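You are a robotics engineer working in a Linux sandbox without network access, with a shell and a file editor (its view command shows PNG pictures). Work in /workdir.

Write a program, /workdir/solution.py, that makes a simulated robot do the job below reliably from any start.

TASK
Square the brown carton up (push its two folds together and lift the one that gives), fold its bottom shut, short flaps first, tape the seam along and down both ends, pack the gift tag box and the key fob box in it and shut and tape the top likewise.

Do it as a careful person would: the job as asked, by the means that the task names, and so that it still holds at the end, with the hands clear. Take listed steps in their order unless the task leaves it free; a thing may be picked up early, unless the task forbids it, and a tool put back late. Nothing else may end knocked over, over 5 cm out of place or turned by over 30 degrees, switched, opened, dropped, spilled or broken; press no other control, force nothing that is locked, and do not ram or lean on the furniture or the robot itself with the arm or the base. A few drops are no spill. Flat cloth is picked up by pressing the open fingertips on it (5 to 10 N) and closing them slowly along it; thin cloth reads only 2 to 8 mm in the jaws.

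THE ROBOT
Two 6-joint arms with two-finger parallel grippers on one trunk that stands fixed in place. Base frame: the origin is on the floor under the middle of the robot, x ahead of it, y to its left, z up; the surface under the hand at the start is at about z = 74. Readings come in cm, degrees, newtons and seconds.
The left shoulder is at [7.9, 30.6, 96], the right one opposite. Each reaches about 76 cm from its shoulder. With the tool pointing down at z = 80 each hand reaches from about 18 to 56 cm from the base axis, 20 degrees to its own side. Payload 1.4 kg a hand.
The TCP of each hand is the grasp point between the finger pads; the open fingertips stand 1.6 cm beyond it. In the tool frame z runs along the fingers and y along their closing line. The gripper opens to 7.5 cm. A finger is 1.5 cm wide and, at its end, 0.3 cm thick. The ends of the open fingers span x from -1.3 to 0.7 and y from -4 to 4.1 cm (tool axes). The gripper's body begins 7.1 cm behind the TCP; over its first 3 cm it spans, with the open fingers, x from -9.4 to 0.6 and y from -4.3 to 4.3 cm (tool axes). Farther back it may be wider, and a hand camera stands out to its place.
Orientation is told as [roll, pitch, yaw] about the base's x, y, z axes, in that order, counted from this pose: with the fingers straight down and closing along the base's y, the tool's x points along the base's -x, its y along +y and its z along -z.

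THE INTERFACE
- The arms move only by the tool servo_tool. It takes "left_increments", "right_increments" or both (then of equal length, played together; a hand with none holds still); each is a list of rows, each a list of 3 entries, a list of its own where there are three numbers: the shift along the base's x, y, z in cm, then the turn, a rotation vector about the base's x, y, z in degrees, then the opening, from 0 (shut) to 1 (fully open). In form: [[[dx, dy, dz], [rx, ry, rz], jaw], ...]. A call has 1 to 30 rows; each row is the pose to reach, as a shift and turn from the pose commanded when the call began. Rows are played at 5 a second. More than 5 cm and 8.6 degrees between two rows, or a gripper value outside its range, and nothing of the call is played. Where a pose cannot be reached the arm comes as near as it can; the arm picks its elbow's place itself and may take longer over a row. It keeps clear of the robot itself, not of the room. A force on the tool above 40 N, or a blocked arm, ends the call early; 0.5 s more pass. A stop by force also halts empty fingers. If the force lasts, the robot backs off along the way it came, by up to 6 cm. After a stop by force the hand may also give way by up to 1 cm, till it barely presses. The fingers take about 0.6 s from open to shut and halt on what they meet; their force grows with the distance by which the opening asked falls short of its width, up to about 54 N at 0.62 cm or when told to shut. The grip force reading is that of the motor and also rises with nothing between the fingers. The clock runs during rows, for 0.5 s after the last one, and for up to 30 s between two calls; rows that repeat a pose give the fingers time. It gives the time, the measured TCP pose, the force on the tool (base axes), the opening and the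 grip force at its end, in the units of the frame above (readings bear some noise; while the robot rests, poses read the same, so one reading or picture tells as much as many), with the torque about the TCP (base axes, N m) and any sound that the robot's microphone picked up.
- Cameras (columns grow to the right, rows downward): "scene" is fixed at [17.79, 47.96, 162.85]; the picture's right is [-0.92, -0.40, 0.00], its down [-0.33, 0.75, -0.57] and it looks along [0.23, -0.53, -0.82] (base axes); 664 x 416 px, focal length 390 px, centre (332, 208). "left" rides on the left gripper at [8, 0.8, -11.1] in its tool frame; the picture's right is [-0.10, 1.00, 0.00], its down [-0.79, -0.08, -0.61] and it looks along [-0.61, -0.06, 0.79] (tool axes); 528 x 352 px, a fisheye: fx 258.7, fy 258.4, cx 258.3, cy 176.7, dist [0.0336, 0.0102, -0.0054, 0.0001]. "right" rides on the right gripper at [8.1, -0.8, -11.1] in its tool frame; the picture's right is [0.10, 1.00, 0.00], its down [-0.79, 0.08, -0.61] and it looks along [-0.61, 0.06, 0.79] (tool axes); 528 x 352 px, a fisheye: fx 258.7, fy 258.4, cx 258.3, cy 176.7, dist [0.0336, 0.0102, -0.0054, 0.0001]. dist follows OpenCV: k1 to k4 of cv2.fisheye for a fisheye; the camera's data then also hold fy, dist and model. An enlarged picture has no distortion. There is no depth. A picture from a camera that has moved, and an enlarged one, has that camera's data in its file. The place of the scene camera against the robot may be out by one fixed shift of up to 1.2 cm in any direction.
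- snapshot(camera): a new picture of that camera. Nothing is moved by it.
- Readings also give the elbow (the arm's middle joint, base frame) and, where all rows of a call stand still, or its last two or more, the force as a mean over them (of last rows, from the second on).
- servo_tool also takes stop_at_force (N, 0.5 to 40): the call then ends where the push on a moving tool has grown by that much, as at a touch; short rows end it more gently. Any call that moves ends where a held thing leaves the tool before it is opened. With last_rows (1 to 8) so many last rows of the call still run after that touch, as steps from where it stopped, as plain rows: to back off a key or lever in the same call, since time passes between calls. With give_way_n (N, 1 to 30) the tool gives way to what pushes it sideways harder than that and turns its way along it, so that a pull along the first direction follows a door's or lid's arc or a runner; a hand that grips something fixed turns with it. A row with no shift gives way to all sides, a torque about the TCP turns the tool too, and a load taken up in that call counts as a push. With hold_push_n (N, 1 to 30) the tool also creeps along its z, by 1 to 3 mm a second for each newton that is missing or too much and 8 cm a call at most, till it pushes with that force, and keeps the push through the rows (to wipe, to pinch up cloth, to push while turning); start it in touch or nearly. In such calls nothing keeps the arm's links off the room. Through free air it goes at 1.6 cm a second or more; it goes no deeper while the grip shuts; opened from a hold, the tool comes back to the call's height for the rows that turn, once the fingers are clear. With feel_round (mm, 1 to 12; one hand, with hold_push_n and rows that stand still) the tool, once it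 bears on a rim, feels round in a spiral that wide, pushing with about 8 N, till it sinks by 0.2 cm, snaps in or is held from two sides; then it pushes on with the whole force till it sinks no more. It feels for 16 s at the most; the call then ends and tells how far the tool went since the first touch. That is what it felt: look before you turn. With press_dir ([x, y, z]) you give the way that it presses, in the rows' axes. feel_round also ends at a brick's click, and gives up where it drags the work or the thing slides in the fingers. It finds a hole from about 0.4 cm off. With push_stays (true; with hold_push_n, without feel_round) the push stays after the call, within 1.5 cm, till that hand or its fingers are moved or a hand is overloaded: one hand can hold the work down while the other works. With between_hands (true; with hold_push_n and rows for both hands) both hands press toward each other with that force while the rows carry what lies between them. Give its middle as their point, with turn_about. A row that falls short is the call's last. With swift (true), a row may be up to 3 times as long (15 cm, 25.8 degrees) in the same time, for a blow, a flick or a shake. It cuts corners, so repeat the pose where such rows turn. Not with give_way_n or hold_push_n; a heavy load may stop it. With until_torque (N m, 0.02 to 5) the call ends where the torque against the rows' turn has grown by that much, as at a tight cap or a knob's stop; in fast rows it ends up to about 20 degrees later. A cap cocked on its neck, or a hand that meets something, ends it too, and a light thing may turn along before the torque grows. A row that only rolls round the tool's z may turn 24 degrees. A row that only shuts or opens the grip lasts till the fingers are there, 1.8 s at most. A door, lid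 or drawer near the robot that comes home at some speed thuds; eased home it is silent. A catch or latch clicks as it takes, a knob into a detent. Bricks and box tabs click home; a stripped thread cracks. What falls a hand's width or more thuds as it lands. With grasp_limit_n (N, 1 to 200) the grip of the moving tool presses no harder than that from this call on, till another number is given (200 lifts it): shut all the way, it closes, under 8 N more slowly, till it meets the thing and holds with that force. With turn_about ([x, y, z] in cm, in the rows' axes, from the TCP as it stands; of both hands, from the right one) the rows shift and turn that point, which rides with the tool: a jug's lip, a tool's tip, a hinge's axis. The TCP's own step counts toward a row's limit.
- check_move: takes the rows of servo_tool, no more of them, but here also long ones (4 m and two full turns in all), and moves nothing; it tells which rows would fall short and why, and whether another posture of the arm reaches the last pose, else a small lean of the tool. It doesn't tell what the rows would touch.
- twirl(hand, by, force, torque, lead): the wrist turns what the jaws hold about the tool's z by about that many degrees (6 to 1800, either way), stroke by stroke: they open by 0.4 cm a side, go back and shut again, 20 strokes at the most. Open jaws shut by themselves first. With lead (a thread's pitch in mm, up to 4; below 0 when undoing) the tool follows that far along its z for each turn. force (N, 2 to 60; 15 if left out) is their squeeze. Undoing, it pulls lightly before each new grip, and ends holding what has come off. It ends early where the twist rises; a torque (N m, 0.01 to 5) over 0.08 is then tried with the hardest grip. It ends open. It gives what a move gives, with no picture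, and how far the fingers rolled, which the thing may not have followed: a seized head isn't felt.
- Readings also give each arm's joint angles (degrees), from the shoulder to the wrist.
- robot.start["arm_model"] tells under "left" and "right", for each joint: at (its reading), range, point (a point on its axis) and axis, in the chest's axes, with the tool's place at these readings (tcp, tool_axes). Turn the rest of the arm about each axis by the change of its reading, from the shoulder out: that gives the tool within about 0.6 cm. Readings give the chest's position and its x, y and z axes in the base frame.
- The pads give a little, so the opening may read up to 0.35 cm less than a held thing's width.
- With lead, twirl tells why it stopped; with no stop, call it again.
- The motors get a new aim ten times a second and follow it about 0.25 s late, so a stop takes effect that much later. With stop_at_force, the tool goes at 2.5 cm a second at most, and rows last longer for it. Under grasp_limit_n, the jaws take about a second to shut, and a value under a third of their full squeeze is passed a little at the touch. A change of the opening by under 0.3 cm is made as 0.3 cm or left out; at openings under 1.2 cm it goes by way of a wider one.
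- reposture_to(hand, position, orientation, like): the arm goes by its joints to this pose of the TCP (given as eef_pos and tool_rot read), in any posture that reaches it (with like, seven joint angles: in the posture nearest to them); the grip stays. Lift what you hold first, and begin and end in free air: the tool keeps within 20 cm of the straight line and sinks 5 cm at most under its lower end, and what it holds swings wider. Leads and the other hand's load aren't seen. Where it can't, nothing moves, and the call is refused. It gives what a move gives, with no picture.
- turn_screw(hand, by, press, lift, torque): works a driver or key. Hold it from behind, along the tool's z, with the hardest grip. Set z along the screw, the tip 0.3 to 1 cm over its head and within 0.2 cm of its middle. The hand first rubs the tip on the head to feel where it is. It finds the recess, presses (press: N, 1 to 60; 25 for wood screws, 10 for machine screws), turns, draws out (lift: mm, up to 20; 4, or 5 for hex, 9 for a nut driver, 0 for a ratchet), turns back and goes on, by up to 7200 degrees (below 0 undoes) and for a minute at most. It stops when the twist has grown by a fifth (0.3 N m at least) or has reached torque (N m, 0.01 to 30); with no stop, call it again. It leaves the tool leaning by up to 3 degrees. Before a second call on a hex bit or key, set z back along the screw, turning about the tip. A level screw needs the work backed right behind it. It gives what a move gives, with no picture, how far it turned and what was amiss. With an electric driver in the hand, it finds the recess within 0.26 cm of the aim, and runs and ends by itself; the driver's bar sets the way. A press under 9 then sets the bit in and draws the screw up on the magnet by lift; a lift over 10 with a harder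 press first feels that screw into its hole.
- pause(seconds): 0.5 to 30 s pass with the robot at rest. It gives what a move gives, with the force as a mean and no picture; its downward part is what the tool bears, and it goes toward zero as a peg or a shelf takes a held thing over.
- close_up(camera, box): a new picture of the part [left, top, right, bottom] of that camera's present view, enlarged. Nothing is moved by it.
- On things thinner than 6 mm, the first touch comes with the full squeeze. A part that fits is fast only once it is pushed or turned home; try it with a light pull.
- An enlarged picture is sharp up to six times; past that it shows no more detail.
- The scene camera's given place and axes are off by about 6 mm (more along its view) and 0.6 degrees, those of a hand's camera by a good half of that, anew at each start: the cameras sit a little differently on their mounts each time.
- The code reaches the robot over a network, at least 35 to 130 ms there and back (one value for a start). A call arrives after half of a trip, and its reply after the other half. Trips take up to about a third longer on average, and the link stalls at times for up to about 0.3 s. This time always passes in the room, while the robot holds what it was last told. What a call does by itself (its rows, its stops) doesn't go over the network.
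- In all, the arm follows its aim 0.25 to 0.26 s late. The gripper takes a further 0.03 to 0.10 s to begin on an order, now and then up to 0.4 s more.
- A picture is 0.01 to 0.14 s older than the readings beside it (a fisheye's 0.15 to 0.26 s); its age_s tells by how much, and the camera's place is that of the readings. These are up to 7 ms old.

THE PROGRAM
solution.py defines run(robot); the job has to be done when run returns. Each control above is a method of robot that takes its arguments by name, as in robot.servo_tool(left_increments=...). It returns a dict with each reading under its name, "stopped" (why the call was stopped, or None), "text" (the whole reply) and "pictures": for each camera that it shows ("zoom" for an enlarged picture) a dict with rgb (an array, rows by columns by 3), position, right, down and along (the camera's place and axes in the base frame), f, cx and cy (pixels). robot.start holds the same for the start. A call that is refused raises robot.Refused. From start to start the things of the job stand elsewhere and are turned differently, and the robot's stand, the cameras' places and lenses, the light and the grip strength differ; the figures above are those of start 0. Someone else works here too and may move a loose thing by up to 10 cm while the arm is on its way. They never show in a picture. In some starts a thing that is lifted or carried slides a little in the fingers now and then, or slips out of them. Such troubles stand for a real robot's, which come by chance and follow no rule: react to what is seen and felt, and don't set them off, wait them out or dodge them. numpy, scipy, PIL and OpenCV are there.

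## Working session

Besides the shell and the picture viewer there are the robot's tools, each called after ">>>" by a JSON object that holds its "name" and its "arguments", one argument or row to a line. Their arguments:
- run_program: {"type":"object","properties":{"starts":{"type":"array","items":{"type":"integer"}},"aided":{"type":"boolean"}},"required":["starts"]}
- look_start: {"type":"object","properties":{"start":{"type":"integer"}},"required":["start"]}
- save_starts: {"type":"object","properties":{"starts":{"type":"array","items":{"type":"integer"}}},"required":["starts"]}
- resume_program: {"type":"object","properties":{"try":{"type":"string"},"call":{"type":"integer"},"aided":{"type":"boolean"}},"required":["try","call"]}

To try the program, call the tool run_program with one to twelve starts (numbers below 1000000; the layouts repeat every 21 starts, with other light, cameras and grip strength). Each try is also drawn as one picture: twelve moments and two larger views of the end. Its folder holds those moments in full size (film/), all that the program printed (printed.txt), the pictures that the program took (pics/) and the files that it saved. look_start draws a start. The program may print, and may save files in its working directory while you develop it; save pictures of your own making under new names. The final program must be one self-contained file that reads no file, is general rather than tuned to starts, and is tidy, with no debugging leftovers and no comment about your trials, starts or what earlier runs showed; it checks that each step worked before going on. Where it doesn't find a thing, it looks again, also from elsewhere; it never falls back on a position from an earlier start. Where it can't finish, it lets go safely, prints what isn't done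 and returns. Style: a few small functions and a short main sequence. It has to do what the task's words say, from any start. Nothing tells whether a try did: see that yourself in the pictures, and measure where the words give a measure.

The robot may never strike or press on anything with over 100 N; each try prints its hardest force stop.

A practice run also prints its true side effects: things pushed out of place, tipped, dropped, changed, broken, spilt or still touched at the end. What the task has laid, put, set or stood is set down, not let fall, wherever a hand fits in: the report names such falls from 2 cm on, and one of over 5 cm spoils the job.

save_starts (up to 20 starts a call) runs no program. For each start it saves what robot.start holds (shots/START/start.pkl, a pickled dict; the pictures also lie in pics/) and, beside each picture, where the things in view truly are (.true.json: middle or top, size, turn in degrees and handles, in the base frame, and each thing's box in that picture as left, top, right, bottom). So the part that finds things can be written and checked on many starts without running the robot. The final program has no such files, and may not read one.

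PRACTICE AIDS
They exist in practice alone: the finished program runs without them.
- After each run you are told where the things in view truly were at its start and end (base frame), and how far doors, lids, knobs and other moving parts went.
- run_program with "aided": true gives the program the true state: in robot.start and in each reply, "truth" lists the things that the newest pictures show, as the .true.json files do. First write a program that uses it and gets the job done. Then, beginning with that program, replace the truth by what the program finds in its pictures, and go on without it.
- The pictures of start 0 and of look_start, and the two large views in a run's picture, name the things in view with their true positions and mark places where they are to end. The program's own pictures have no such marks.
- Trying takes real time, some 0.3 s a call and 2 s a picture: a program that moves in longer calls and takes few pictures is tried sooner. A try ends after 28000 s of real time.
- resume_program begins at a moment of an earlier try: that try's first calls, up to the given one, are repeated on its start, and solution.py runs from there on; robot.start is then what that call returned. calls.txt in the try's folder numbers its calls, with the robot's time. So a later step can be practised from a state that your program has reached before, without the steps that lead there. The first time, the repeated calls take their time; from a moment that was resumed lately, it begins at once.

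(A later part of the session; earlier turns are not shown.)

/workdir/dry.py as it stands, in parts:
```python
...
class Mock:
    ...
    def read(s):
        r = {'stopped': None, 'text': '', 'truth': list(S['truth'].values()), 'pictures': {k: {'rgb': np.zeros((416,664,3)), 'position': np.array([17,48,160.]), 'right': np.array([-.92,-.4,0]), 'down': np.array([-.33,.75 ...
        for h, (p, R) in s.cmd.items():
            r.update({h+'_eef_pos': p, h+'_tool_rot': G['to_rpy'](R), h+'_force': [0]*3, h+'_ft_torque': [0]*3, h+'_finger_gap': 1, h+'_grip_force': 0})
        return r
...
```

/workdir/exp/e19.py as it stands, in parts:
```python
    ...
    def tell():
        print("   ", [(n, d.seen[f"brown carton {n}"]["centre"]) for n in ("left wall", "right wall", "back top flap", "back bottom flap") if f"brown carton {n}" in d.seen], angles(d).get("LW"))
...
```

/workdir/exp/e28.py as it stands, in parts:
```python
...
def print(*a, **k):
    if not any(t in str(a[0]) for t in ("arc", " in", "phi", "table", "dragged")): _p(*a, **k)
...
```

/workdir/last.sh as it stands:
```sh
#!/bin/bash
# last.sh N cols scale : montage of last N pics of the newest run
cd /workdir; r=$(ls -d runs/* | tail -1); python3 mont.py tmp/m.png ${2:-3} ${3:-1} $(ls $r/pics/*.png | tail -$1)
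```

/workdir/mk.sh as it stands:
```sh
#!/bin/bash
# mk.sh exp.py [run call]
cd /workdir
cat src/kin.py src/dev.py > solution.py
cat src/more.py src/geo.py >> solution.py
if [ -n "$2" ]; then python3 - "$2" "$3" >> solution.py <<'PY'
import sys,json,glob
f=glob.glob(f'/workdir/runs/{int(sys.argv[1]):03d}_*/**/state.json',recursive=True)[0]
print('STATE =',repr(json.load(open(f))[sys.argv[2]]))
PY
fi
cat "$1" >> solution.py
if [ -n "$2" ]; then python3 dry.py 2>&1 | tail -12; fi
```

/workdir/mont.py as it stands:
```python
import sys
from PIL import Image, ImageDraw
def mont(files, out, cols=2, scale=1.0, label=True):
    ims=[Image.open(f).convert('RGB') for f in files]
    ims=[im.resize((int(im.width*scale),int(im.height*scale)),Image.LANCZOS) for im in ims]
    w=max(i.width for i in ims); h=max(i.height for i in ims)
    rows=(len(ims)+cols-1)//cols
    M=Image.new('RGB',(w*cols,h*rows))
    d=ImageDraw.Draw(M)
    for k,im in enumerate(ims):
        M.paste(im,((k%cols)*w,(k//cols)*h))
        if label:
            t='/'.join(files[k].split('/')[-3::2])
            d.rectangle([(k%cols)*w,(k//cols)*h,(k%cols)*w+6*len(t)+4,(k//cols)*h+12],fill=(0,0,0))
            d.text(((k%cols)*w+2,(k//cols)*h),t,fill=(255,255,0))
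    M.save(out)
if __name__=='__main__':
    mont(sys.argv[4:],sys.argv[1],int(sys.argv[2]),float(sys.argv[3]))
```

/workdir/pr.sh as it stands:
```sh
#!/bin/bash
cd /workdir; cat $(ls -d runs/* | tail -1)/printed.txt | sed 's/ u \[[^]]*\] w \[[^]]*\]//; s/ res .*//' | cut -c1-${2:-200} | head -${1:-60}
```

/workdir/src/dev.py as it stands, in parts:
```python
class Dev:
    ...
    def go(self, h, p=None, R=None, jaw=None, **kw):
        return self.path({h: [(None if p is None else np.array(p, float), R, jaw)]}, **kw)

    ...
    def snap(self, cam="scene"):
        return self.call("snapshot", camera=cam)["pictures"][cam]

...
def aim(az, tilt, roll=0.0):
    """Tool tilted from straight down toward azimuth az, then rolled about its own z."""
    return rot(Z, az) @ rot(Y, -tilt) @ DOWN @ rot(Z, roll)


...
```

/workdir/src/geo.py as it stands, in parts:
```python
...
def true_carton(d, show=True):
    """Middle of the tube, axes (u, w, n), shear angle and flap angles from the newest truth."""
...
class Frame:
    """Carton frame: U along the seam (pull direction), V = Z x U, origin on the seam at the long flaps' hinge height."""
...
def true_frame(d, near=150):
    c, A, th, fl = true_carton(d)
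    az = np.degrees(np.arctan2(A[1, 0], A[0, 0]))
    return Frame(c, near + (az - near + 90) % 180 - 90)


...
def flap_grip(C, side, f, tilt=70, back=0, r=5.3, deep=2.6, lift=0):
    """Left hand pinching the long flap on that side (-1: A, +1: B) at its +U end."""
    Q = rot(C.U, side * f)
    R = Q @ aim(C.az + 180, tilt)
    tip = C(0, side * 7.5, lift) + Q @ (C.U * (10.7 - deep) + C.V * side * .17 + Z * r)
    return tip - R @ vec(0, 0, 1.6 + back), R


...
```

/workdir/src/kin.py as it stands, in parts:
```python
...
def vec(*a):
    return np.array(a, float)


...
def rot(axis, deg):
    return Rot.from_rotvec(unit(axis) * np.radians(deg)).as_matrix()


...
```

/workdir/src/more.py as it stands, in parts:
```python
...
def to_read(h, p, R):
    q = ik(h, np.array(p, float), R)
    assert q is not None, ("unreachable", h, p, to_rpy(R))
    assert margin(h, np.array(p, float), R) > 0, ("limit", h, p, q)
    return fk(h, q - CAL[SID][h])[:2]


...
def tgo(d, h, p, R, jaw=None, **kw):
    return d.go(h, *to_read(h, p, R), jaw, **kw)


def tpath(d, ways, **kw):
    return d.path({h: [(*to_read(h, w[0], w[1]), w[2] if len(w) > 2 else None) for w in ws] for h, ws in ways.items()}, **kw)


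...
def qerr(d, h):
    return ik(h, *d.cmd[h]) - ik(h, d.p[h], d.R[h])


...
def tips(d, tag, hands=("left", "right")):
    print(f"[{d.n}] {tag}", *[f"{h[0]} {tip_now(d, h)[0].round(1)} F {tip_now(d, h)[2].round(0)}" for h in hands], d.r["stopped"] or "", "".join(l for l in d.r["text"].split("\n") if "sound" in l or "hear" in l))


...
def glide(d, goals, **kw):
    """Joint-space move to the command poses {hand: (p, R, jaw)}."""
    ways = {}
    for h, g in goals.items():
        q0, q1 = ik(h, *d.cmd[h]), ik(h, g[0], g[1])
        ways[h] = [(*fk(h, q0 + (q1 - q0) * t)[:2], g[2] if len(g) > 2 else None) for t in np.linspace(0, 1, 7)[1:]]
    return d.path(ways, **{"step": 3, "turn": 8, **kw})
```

```bash
cd /workdir; cat >> src/geo.py <<'EOF'


def turn_carton(d, C, c1, az, tilt=45, deep=8, lift=.6):
    g = lambda F, **k: flap_grip(F, -1, 0, tilt=tilt, deep=deep, **{"r": 5, **k})
    glide(d, {"left": (*to_read("left", *g(C, r=10.5)), .5)})
    tgo(d, "left", *g(C), step=1); d.go("left", jaw=0, hold=4)
    c0 = C.o - Z * 5.05; c1 = vec(*c1, c0[2])
    Cs = [Frame(c0 + (c1 - c0) * t, C.az + (az - C.az) * t) for t in np.linspace(0, 1, 7)]
    tpath(d, {"left": [g(F, lift=lift) for F in Cs] + [g(Cs[-1])]}, step=1.2, turn=5)
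    d.go("left", jaw=.5, hold=4); tgo(d, "left", *g(Cs[-1], r=11))


def pack(d, C, name, size, off, t, dv, ways, stage=vec(44, 25, 0), F=28):
    b = np.array(d.truth[name]["centre"]); az = (d.truth[name]["yaw"] + 180) % 180 - 90
    wide = min(1, (size[0] + 2) / 7.5)
    R = aim(az, 40); p = b + Z * 1 - rot(Z, az) @ X * 1.5
    glide(d, {"left": (*to_read("left", p + Z * 8 - X * 3, R), 1)})
    tgo(d, "left", p, R, step=1.2); d.go("left", jaw=0, hold=4, grasp_limit_n=F, tag="box")
    R = aim(0, 40); p2 = stage + Z * p[2] - X * 1.5
    tpath(d, {"left": [(p + Z * 1.5, aim(az, 40)), (p2 + Z * 1.5, R)]}, step=1.5); tips(d, "held", ["left"]); print(d.r["left_force"], qerr(d, "left"))
    tgo(d, "left", p2, R, step=.7); d.go("left", jaw=wide, hold=3); print(qerr(d, "left"))
    p = stage + Z * (74.1 + size[2]) - X * off
    tgo(d, "left", p, aim(0, t), step=1); d.go("left", jaw=0, hold=4, tag="regrasp"); d.tell(name)
    def pose(u, zb, psi, t2):
        Q = rot(C.V, psi) @ rot(C.U, -t2)
        b = C(u, dv, 0); b[2] = 74 + zb
        return b + Q @ (Z * (size[2] + .1) + C.V * off), Q @ aim(C.az - 90, t)
    top = pose(*ways[0])
    tpath(d, {"left": [(p + Z * 3, aim(0, t)), (vec(p[0] - 1, p[1], top[0][2]), top[1]), top]}, step=1.5); d.tell(name)
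    for w in ways[1:]:
        tgo(d, "left", *pose(*w), step=.8); tips(d, f"in {w}", ["left"]); d.tell(name); true_carton(d)
    d.go("left", jaw=(size[0] + .8) / 7.5, hold=3, grasp_limit_n=200); d.tell(name)
    tpath(d, {"left": [pose(*w) for w in ways[-2:0:-1]]}, step=1.2); d.tell(name); true_carton(d)
EOF
cat > exp/e52.py <<'EOF'
SID = 13
def run(robot):
    d = Dev(robot)
    turn_carton(d, true_frame(d, 180), (44, 2), 88)
    C = true_frame(d, 90)
    pack(d, C, "gift tag box", (5.2, 12.5, 7.5), 3.2, 4, 0, ((-2,19.8,22,6),(-3.5,13,20,3),(-5.5,7,15,0),(-7.0,1.6,12,0)))
    d.snap("left")
    C = true_frame(d, 90)
    pack(d, C, "key fob box", (5, 11, 6), 2.8, 0, .6, ((1,19.8,20,8),(0.5,13,16,5),(0,7,10,2),(-.2,1,7,0)))
    d.snap("left"); d.snap()
EOF
./mk.sh exp/e52.py 80 212
```

```text
    pack(d, C, "gift tag box", (5.2, 12.5, 7.5), 3.2, 4, 0, ((-2,19.8,22,6),(-3.5,13,20,3),(-5.5,7,15,0),(-7.0,1.6,12,0)))
    ~~~~^^^^^^^^^^^^^^^^^^^^^^^^^^^^^^^^^^^^^^^^^^^^^^^^^^^^^^^^^^^^^^^^^^^^^^^^^^^^^^^^^^^^^^^^^^^^^^^^^^^^^^^^^^^^^^^^^^
  File "/workdir/solution.py", line 888, in pack
    tpath(d, {"left": [(p + Z * 3, aim(0, t)), (vec(p[0] - 1, p[1], top[0][2]), top[1]), top]}, step=1.5); d.tell(name)
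    ~~~~~^^^^^^^^^^^^^^^^^^^^^^^^^^^^^^^^^^^^^^^^^^^^^^^^^^^^^^^^^^^^^^^^^^^^^^^^^^^^^^^^^^^^^^^^^^^^^^^^
  File "/workdir/solution.py", line 284, in tpath
    return d.path({h: [(*to_read(h, w[0], w[1]), w[2] if len(w) > 2 else None) for w in ws] for h, ws in ways.items()}, **kw)
                         ~~~~~~~^^^^^^^^^^^^^^^
  File "/workdir/solution.py", line 271, in to_read
    assert margin(h, np.array(p, float), R) > 0, ("limit", h, p, q)
           ^^^^^^^^^^^^^^^^^^^^^^^^^^^^^^^^^^^^
AssertionError: ('limit', 'left', array([ 45.07,  -4.04, 100.5 ]), array([ -44.62,   47.7 ,   32.91,   89.56,  -22.08, -132.01]))
```

>>> {"name": "resume_program", "arguments": {
  "try": "runs/080_start13",
  "call": 212,
  "aided": true
}}

```text
start 13: the program ran to its end; ended at 515 s after 38 calls; force stops 0; side effects: carton front top is still touched; order fobs was dropped, not set down; key fob box was let fall 12 cm into its place; picture: runs/081_start13/film.png
truly, at the start (base frame, cm): brown carton middle [45.3, -11.9, 74.2], turned -90.0 degrees; gift tag box middle [62.5, 8.4, 77.7], turned -69.0 degrees; brown carton inside top [40.9, -11.9, 81.8], turned -90.0 degrees; key fob box middle [48.1, 21.5, 77.0], turned -135.0 degrees; brown carton back bottom flap middle [36.4, -26.9, 75.1], turned to 0.0 degrees (shut 90.0, open 0.0); brown carton back wall middle [45.3, -26.9, 75.1], turned to 178.0 degrees (shut 90.0, open 0.0); brown carton back top flap middle [54.2, -27.0, 75.1], turned to 0.0 degrees (shut 90.0, open 0.0); blue tape gun middle [59.5, -46.9, 76.9], turned -22.0 degrees
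truly, at the end (base frame, cm): brown carton middle [36.6, -3.5, 79.2], turned 86.0 degrees; gift tag box middle [64.5, 19.8, 77.7], turned -101.0 degrees; key fob box middle [39.6, -6.8, 80.3], turned -94.0 degrees; brown carton left top flap middle [43.4, -14.8, 87.7], turned to 0.9 degrees (shut 90.0, open 0.0); brown carton front top flap middle [36.8, -3.5, 88.1], turned to 3.2 degrees (shut 90.0, open 0.0); brown carton left wall middle [43.4, -14.9, 79.2], turned to 87.5 degrees (shut 90.0, open 0.0); brown carton left bottom flap middle [43.6, -11.1, 74.5], turned to 89.9 degrees (shut 90.0, open 0.0); brown carton back top flap middle [52.0, -4.0, 88.1], turned to -1.0 degrees (shut 90.0, open 0.0); brown carton right top flap middle [45.0, 6.0, 87.5], turned to 20.9 degrees (shut 90.0, open 0.0); brown carton back wall middle [52.0, -4.0, 79.2], turned to 92.5 degrees (shut 90.0, open 0.0); brown carton back bottom flap middle [48.1, -3.7, 74.2], turned to 90.0 degrees (shut 90.0, open 0.0); brown carton front bottom flap middle [40.4, -3.8, 74.2], turned to 90.2 degrees (shut 90.0, open 0.0); brown carton right wall middle [45.1, 7.4, 79.2], turned to 87.5 degrees (shut 90.0, open 0.0); blue tape gun middle [47.3, -53.3, 76.9], turned -100.0 degrees; leaflet middle [86.3, -10.6, 87.3], turned -100.0 degrees
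truly, parts that move: brown carton back bottom flap turns from 90 (shut) to 0 (open) degrees: 0 at the start, 0 to 90.6 on the way, 90 at the end; brown carton back wall turns from 90 (shut) to 0 (open) degrees: 178 at the start, 92.5 to 178 on the way, 92.5 at the end; brown carton back top flap turns from 90 (shut) to 0 (open) degrees: 0 at the start, -12.3 to 1.1 on the way, -1 at the end; brown carton left bottom flap turns from 90 (shut) to 0 (open) degrees: 102.2 at the start, 89.9 to 102.2 on the way, 89.9 at the end; brown carton left wall turns from 90 (shut) to 0 (open) degrees: 87.4 at the start, 87.4 to 87.5 on the way, 87.5 at the end; brown carton front bottom flap turns from 90 (shut) to 0 (open) degrees: 90.4 at the start, 90.2 to 90.4 on the way, 90.2 at the end; brown carton left top flap turns from 90 (shut) to 0 (open) degrees: 1.1 at the start, 0.9 to 1.1 on the way, 0.9 at the end; brown carton front top flap turns from 90 (shut) to 0 (open) degrees: -0.3 at the start, -0.9 to 3.6 on the way, 3.2 at the end
: [64.5, 19.9, 77.7], 'yaw': -101.0, 'tilt': 0, 'foot_top_z': [74.0, 81.5]}
   [232] carton [39.5 -5.8 89.7] u [-0.05  0.99 -0.15] w [0.14 0.15 0.98] th 87.4 {'FBF': 90.2, 'RBF': 100.6, 'RTF': 26.3, 'BBF': 90.0, 'LBF': 100.5} res 0.06 12
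   [233] carton [39.5 -5.8 89.7] u [-0.05  0.99 -0.15] w [0.14 0.15 0.98] th 87.4 {'FBF': 90.2, 'RBF': 100.6, 'RTF': 26.3, 'BBF': 90.0, 'LBF': 100.5} res 0.06 12
[236] box l p [61.78 28.65 79.55] rpy [  1.3 -42.9  -0.6] err [0.06 0.01 0.23] [ 0.1 -0.3  0.1] F [0.1, 0.1, 1.7] T [0.0, 0.11, 0.0] gap 4.91 25.0 
[237] held l [43.  25.3 77.8] F [ 0.  0. -2.]  
[1.9, 0.1, -3.3] [-0.35 -0.48 -0.14 -1.41 -0.29 -0.33]
[-0.15  0.57 -0.   -0.28 -0.08 -0.33]
[241] regrasp l p [41.87 24.53 80.72] rpy [ 2.2 -2.9 -0.1] err [-0.07 -0.07  0.12] [ 0.3 -0.   0. ] F [-0.5, -0.7, 0.6] T [-0.04, 0.03, 0.04] gap 4.91 24.2 
      key fob box {'centre': [43.9, 24.8, 77.0], 'yaw': -90.0, 'tilt': 0, 'foot_top_z': [74.0, 80.0]}
      key fob box {'centre': [37.7, -3.4, 95.7], 'yaw': -87.0, 'tilt': 20, 'foot_top_z': [91.5, 99.9]}
[244] in (0.5, 13, 16, 5) l [35.9 -3.7 96.7] F [-2.  9. 18.]  
      key fob box {'centre': [38.1, -3.8, 95.6], 'yaw': -87.0, 'tilt': 17, 'foot_top_z': [91.4, 99.7]}
   [244] carton [44.  -3.5 79.2] u [0.08 1.   0.  ] w [-0. -0.  1.] th 87.4 {'FBF': 90.2, 'FTF': 3.6, 'RBF': 100.6, 'RTF': 20.8, 'BBF': 90.0, 'LBF': 100.4} res 0.06 12
[245] in (0, 7, 10, 2) l [36.3 -5.4 94.8] F [-3. 11. 28.]  
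      key fob box {'centre': [38.4, -4.8, 95.0], 'yaw': -86.0, 'tilt': 4, 'foot_top_z': [91.6, 98.4]}
   [245] carton [44.  -3.5 79.2] u [0.08 1.   0.  ] w [-0. -0.  1.] th 87.4 {'FBF': 90.2, 'FTF': 3.6, 'RBF': 100.6, 'RTF': 20.8, 'BBF': 90.0, 'LBF': 100.4} res 0.06 12
[246] in (-0.2, 1, 7, 0) l [36.  -5.  96.1] F [0. 0. 0.] stopped in row 4 (left hand): the arm was blocked; the commanded pose is now the measured one 
      key fob box {'centre': [37.8, -4.6, 95.0], 'yaw': -86.0, 'tilt': 4, 'foot_top_z': [91.8, 98.2]}
   [246] carton [44.  -3.5 79.2] u [0.08 1.   0.  ] w [-0. -0.  1.] th 87.4 {'FBF': 90.2, 'RBF': 100.6, 'RTF': 20.8, 'BBF': 90.0, 'LBF': 100.4} res 0.06 12
      key fob box {'centre': [39.6, -6.8, 80.2], 'yaw': -95.0, 'tilt': 89, 'foot_top_z': [74.3, 86.1]}
      key fob box {'centre': [39.6, -6.8, 80.3], 'yaw': -94.0, 'tilt': 90, 'foot_top_z': [74.4, 86.1]}
   [248] carton [44.3 -3.8 79.2] u [ 0.08  1.   -0.  ] w [-0.  0.  1.] th 87.5 {'FBF': 90.2, 'FTF': 3.2, 'RBF': 99.6, 'RTF': 20.9, 'BBF': 90.0, 'LBF': 89.9} res 0.07 12
```

```bash
cd /workdir; ./pr.sh 24 170; ./last.sh 3 3 1
```

```text
   [212] carton [46.  -0.1 79.2] th 87.4 {'FBF': 90.3, 'RBF': 100.8, 'BBF': 90.4, 'LBF': 100.8}
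   [218] carton [44.6  3.  79.2] th 87.4 {'FBF': 90.3, 'RBF': 100.7, 'BBF': 90.3, 'LBF': 100.7}
[221] box l p [67.2  15.55 87.49] rpy [ -7.5 -53.1   4.5] err [ 3.36 -1.97  7.36] [ -4.9 -10.4  -1.2] F [-1.2, -0.7, 12.4] T [-0.2, 0.82, -0.27] gap 3.48 24.8 
[222] held l [51.  23.2 87.1] F [ 2. -2.  9.]  
[4.3, -1.1, 12.1] [-0.03  3.22  3.91 11.64 -0.93  4.18]
[-0.47  4.18  4.04 13.04  1.33  2.56]
[226] regrasp l p [45.22 22.99 84.65] rpy [ -2.7 -16.    0.2] err [ 3.71 -1.62  2.52] [-4.4 -9.1 -0.6] F [-0.6, -1.6, 8.3] T [-0.36, -0.56, -0.1] gap 3.43 25.2 
      gift tag box {'centre': [64.5, 19.9, 77.7], 'yaw': -101.0, 'tilt': 0, 'foot_top_z': [74.0, 81.5]}
      gift tag box {'centre': [64.5, 19.9, 77.7], 'yaw': -101.0, 'tilt': 0, 'foot_top_z': [74.0, 81.5]}
[228] in (-3.5, 13, 20, 3) l [42.1  3.7 93.7] F [-0.  5.  6.]  
      gift tag box {'centre': [64.5, 19.9, 77.7], 'yaw': -101.0, 'tilt': 0, 'foot_top_z': [74.0, 81.5]}
   [228] carton [40.3 -7.1 90.7] th 87.4 {'FBF': 90.2, 'RBF': 100.7, 'BBF': 90.1, 'BTF': -2.7, 'LBF': 100.5}
[229] in (-5.5, 7, 15, 0) l [42.3  3.5 88. ] F [0. 7. 7.]  
      gift tag box {'centre': [64.5, 19.9, 77.7], 'yaw': -101.0, 'tilt': 0, 'foot_top_z': [74.0, 81.5]}
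   [229] carton [40.4 -7.7 87.6] th 87.4 {'FBF': 90.2, 'RBF': 100.7, 'RTF': 19.6, 'BBF': 90.1, 'BTF': -5.8, 'LBF': 100.5}
[230] in (-7.0, 1.6, 12, 0) l [40.7  2.4 82.5] F [-1.  8.  7.]  
      gift tag box {'centre': [64.5, 19.9, 77.7], 'yaw': -101.0, 'tilt': 0, 'foot_top_z': [74.0, 81.5]}
   [230] carton [39.9 -7.9 85.4] th 87.4 {'FBF': 90.2, 'RBF': 100.7, 'RTF': 50.2, 'BBF': 90.0, 'BTF': -12.3, 'LBF': 100.5}
      gift tag box {'centre': [64.5, 19.9, 77.7], 'yaw': -101.0, 'tilt': 0, 'foot_top_z': [74.0, 81.5]}
      gift tag box {'centre': [64.5, 19.9, 77.7], 'yaw': -101.0, 'tilt': 0, 'foot_top_z': [74.0, 81.5]}
   [232] carton [39.5 -5.8 89.7] th 87.4 {'FBF': 90.2, 'RBF': 100.6, 'RTF': 26.3, 'BBF': 90.0, 'LBF': 100.5}
   [233] carton [39.5 -5.8 89.7] th 87.4 {'FBF': 90.2, 'RBF': 100.6, 'RTF': 26.3, 'BBF': 90.0, 'LBF': 100.5}
[236] box l p [61.78 28.65 79.55] rpy [  1.3 -42.9  -0.6] err [0.06 0.01 0.23] [ 0.1 -0.3  0.1] F [0.1, 0.1, 1.7] T [0.0, 0.11, 0.0] gap 4.91 25.0 
[237] held l [43.  25.3 77.8] F [ 0.  0. -2.]  
```

View /workdir/tmp/m.png

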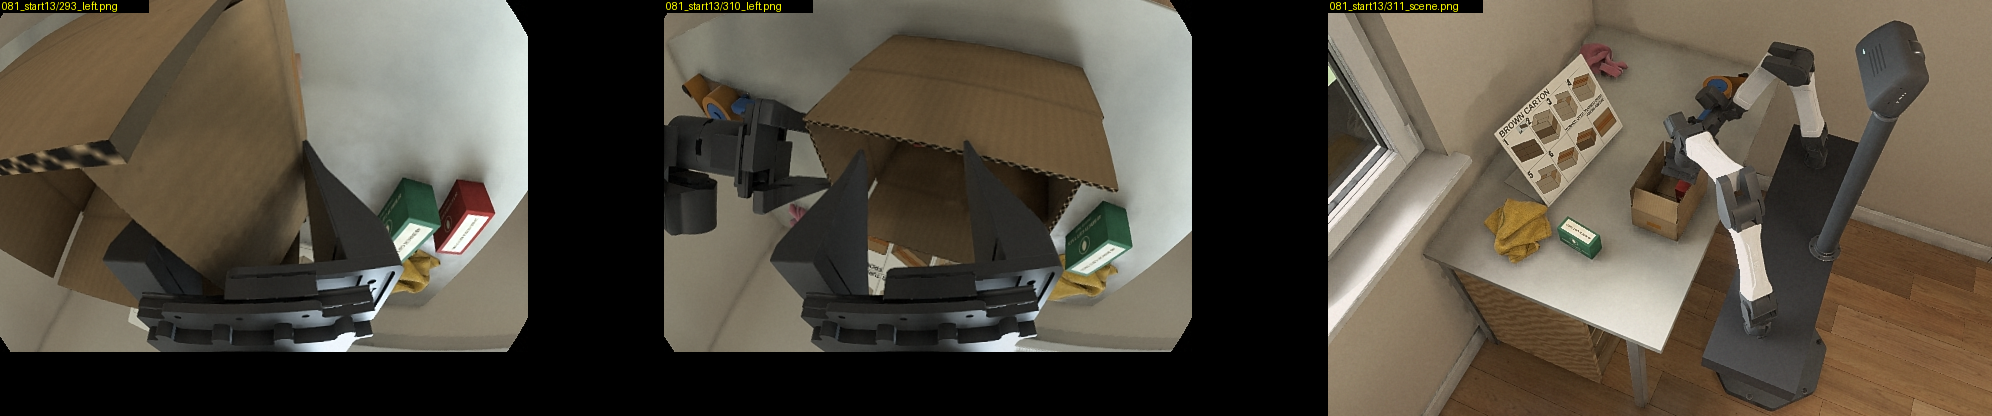

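```bash
cd /workdir; python3 - <<'EOF'
s=open('src/geo.py').read()
s=s.replace('''    glide(d, {"left": (*to_read("left", p + Z * 8 - X * 3, R), 1)})
    tgo(d, "left", p, R, step=1.2)''','''    glide(d, {"left": (vec(50, 27, 99), aim(-20, 40), 1)})
    glide(d, {"left": (*to_read("left", p + Z * 8 - X * 3, R), 1)})
    tgo(d, "left", p, R, step=1.2)''')
s=s.replace("for w in ways[-2:0:-1]]}","for w in ways[-2::-1]]}")
open('src/geo.py','w').write(s)
s=open('exp/e52.py').read()
s=s.replace("    turn_carton(d, true_frame(d, 180), (44, 2), 88)\n","    d.go('right', d.cmd['right'][0] - Y * 6 + Z * 6)\n")
open('exp/e52.py','w').write(s)
EOF
./mk.sh exp/e52.py 81 218
```

```text
dry ok, calls to 252
```

```bash
cd /workdir && cat exp/e52.py
```

```text
SID = 13
def run(robot):
    d = Dev(robot)
    d.go('right', d.cmd['right'][0] - Y * 6 + Z * 6)
    C = true_frame(d, 90)
    pack(d, C, "gift tag box", (5.2, 12.5, 7.5), 3.2, 4, 0, ((-2,19.8,22,6),(-3.5,13,20,3),(-5.5,7,15,0),(-7.0,1.6,12,0)))
    d.snap("left")
    C = true_frame(d, 90)
    pack(d, C, "key fob box", (5, 11, 6), 2.8, 0, .6, ((1,19.8,20,8),(0.5,13,16,5),(0,7,10,2),(-.2,1,7,0)))
    d.snap("left"); d.snap()
```

>>> {"name": "resume_program", "arguments": {
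  "try": "runs/081_start13",
  "call": 218,
  "aided": true
}}

```text
start 13: the program ran to its end; ended at 520 s after 35 calls; force stops 0; side effects: order fobs is still touched; gift tag box was let fall 3 cm into its place; picture: runs/082_start13/film.png
truly, at the start (base frame, cm): brown carton middle [45.3, -11.9, 74.2], turned -90.0 degrees; gift tag box middle [62.5, 8.4, 77.7], turned -69.0 degrees; brown carton inside top [40.9, -11.9, 81.8], turned -90.0 degrees; key fob box middle [48.1, 21.5, 77.0], turned -135.0 degrees; brown carton back bottom flap middle [36.4, -26.9, 75.1], turned to 0.0 degrees (shut 90.0, open 0.0); brown carton back wall middle [45.3, -26.9, 75.1], turned to 178.0 degrees (shut 90.0, open 0.0); brown carton back top flap middle [54.2, -27.0, 75.1], turned to 0.0 degrees (shut 90.0, open 0.0); blue tape gun middle [59.5, -46.9, 76.9], turned -22.0 degrees
truly, at the end (base frame, cm): brown carton middle [35.9, -6.5, 79.2], turned 94.0 degrees; gift tag box middle [42.4, -2.3, 78.5], turned -92.0 degrees; key fob box middle [42.1, -5.2, 85.1], turned -86.0 degrees; brown carton front top flap middle [35.8, -6.5, 88.1], turned to -1.3 degrees (shut 90.0, open 0.0); brown carton left top flap middle [44.4, -16.7, 87.7], turned to 1.0 degrees (shut 90.0, open 0.0); brown carton right top flap middle [42.7, 5.6, 87.7], turned to -1.5 degrees (shut 90.0, open 0.0); brown carton back top flap middle [51.2, -4.7, 88.1], turned to -1.3 degrees (shut 90.0, open 0.0); brown carton right wall middle [42.7, 5.5, 79.2], turned to 87.4 degrees (shut 90.0, open 0.0); brown carton back wall middle [51.1, -4.7, 79.2], turned to 92.6 degrees (shut 90.0, open 0.0); brown carton right bottom flap middle [43.1, 1.7, 74.6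], turned to 89.9 degrees (shut 90.0, open 0.0); brown carton left wall middle [44.4, -16.8, 79.2], turned to 87.4 degrees (shut 90.0, open 0.0); blue tape gun middle [47.3, -53.3, 76.9], turned -100.0 degrees; leaflet middle [86.3, -10.6, 87.3], turned -100.0 degrees
truly, parts that move: brown carton back bottom flap turns from 90 (shut) to 0 (open) degrees: 0 at the start, 0 to 90.4 on the way, 90.1 at the end; brown carton back wall turns from 90 (shut) to 0 (open) degrees: 178 at the start, 92.6 to 178 on the way, 92.6 at the end; brown carton back top flap turns from 90 (shut) to 0 (open) degrees: 0 at the start, -1.5 to 1.1 on the way, -1.3 at the end; brown carton front top flap turns from 90 (shut) to 0 (open) degrees: -0.3 at the start, -1.3 to -0.2 on the way, -1.3 at the end; brown carton front bottom flap turns from 90 (shut) to 0 (open) degrees: 90.3 at the start, 90.2 to 90.3 on the way, 90.2 at the end; brown carton right top flap turns from 90 (shut) to 0 (open) degrees: -0 at the start, -2.3 to -0 on the way, -1.5 at the end; brown carton left top flap turns from 90 (shut) to 0 (open) degrees: 1 at the start, 1 to 1 on the way, 1 at the end; brown carton right wall turns from 90 (shut) to 0 (open) degrees: 87.4 at the start, 87.4 to 87.4 on the way, 87.4 at the end
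   1.  ] th 87.4 {'FBF': 90.3, 'RBF': 97.4, 'BBF': 90.2, 'LBF': 100.1} res 0.05 12
      gift tag box {'centre': [42.3, -2.5, 78.5], 'yaw': -92.0, 'tilt': 6, 'foot_top_z': [74.4, 82.6]}
      gift tag box {'centre': [42.4, -2.5, 78.5], 'yaw': -93.0, 'tilt': 6, 'foot_top_z': [74.4, 82.6]}
   [234] carton [43.5 -5.6 79.2] u [-0.07  1.    0.  ] w [ 0. -0.  1.] th 87.4 {'FBF': 90.3, 'RBF': 90.0, 'BBF': 90.2, 'LBF': 99.6} res 0.07 12
   [235] carton [43.5 -5.6 79.2] u [-0.07  1.    0.  ] w [ 0. -0.  1.] th 87.4 {'FBF': 90.3, 'RBF': 90.0, 'BBF': 90.2, 'LBF': 99.6} res 0.07 12
[239] box l p [61.68 28.68 79.46] rpy [  1.5 -42.7  -0.7] err [-0.04  0.04  0.14] [ 0.2 -0.1  0.2] F [1.1, 0.0, 0.7] T [0.02, 0.17, 0.0] gap 4.91 24.1 
[240] held l [43.3 25.2 77.6] F [ 2.  0. -6.]  
[4.7, -1.2, -4.2] [-0.11 -1.27  0.42 -1.12 -0.05 -0.08]
[ 0.02  0.77 -0.02 -0.29  0.13 -0.16]
[244] regrasp l p [41.85 24.72 80.55] rpy [ 2.1 -2.8 -0.1] err [-0.09  0.12 -0.05] [0.2 0.1 0. ] F [-1.2, 0.4, 0.2] T [0.02, -0.03, -0.01] gap 4.91 24.0 
      key fob box {'centre': [44.1, 24.9, 77.0], 'yaw': -90.0, 'tilt': 0, 'foot_top_z': [74.0, 80.0]}
      key fob box {'centre': [41.6, -3.5, 95.7], 'yaw': -86.0, 'tilt': 20, 'foot_top_z': [91.5, 99.9]}
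[247] in (0.5, 13, 16, 5) l [39.7 -3.8 90.8] F [-0.  0. -1.]  
      key fob box {'centre': [42.0, -4.0, 89.3], 'yaw': -85.0, 'tilt': 15, 'foot_top_z': [85.4, 93.2]}
   [247] carton [43.5 -5.6 79.2] u [-0.07  1.    0.  ] w [ 0. -0.  1.] th 87.4 {'FBF': 90.3, 'RBF': 90.0, 'BBF': 90.2, 'LBF': 99.6} res 0.07 12
[248] in (0, 7, 10, 2) l [40.  -4.9 87.1] F [-1.  2.  6.]  
      key fob box {'centre': [42.3, -4.9, 85.6], 'yaw': -85.0, 'tilt': 10, 'foot_top_z': [82.2, 89.1]}
   [248] carton [43.5 -5.6 79.2] u [-0.08  1.    0.  ] w [ 0. -0.  1.] th 87.4 {'FBF': 90.3, 'RBF': 89.9, 'BBF': 90.2, 'LBF': 99.6} res 0.08 12
[249] in (-0.2, 1, 7, 0) l [40.  -5.7 86.4] F [-1.  6. 20.]  
      key fob box {'centre': [42.3, -5.5, 85.4], 'yaw': -85.0, 'tilt': 6, 'foot_top_z': [82.0, 88.7]}
   [249] carton [43.5 -5.6 79.2] u [-0.08  1.   -0.  ] w [0. 0. 1.] th 87.4 {'FBF': 90.2, 'RBF': 89.9, 'BBF': 90.1, 'LBF': 99.6} res 0.05 12
      key fob box {'centre': [42.5, -6.0, 84.7], 'yaw': -85.0, 'tilt': 8, 'foot_top_z': [81.4, 88.1]}
      key fob box {'centre': [42.1, -5.1, 85.1], 'yaw': -86.0, 'tilt': 2, 'foot_top_z': [82.0, 88.2]}
   [251] carton [43.5 -5.6 79.2] u [-0.07  1.    0.  ] w [ 0. -0.  1.] th 87.4 {'FBF': 90.2, 'RBF': 89.9, 'BBF': 90.1, 'LBF': 99.6} res 0.07 12
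```

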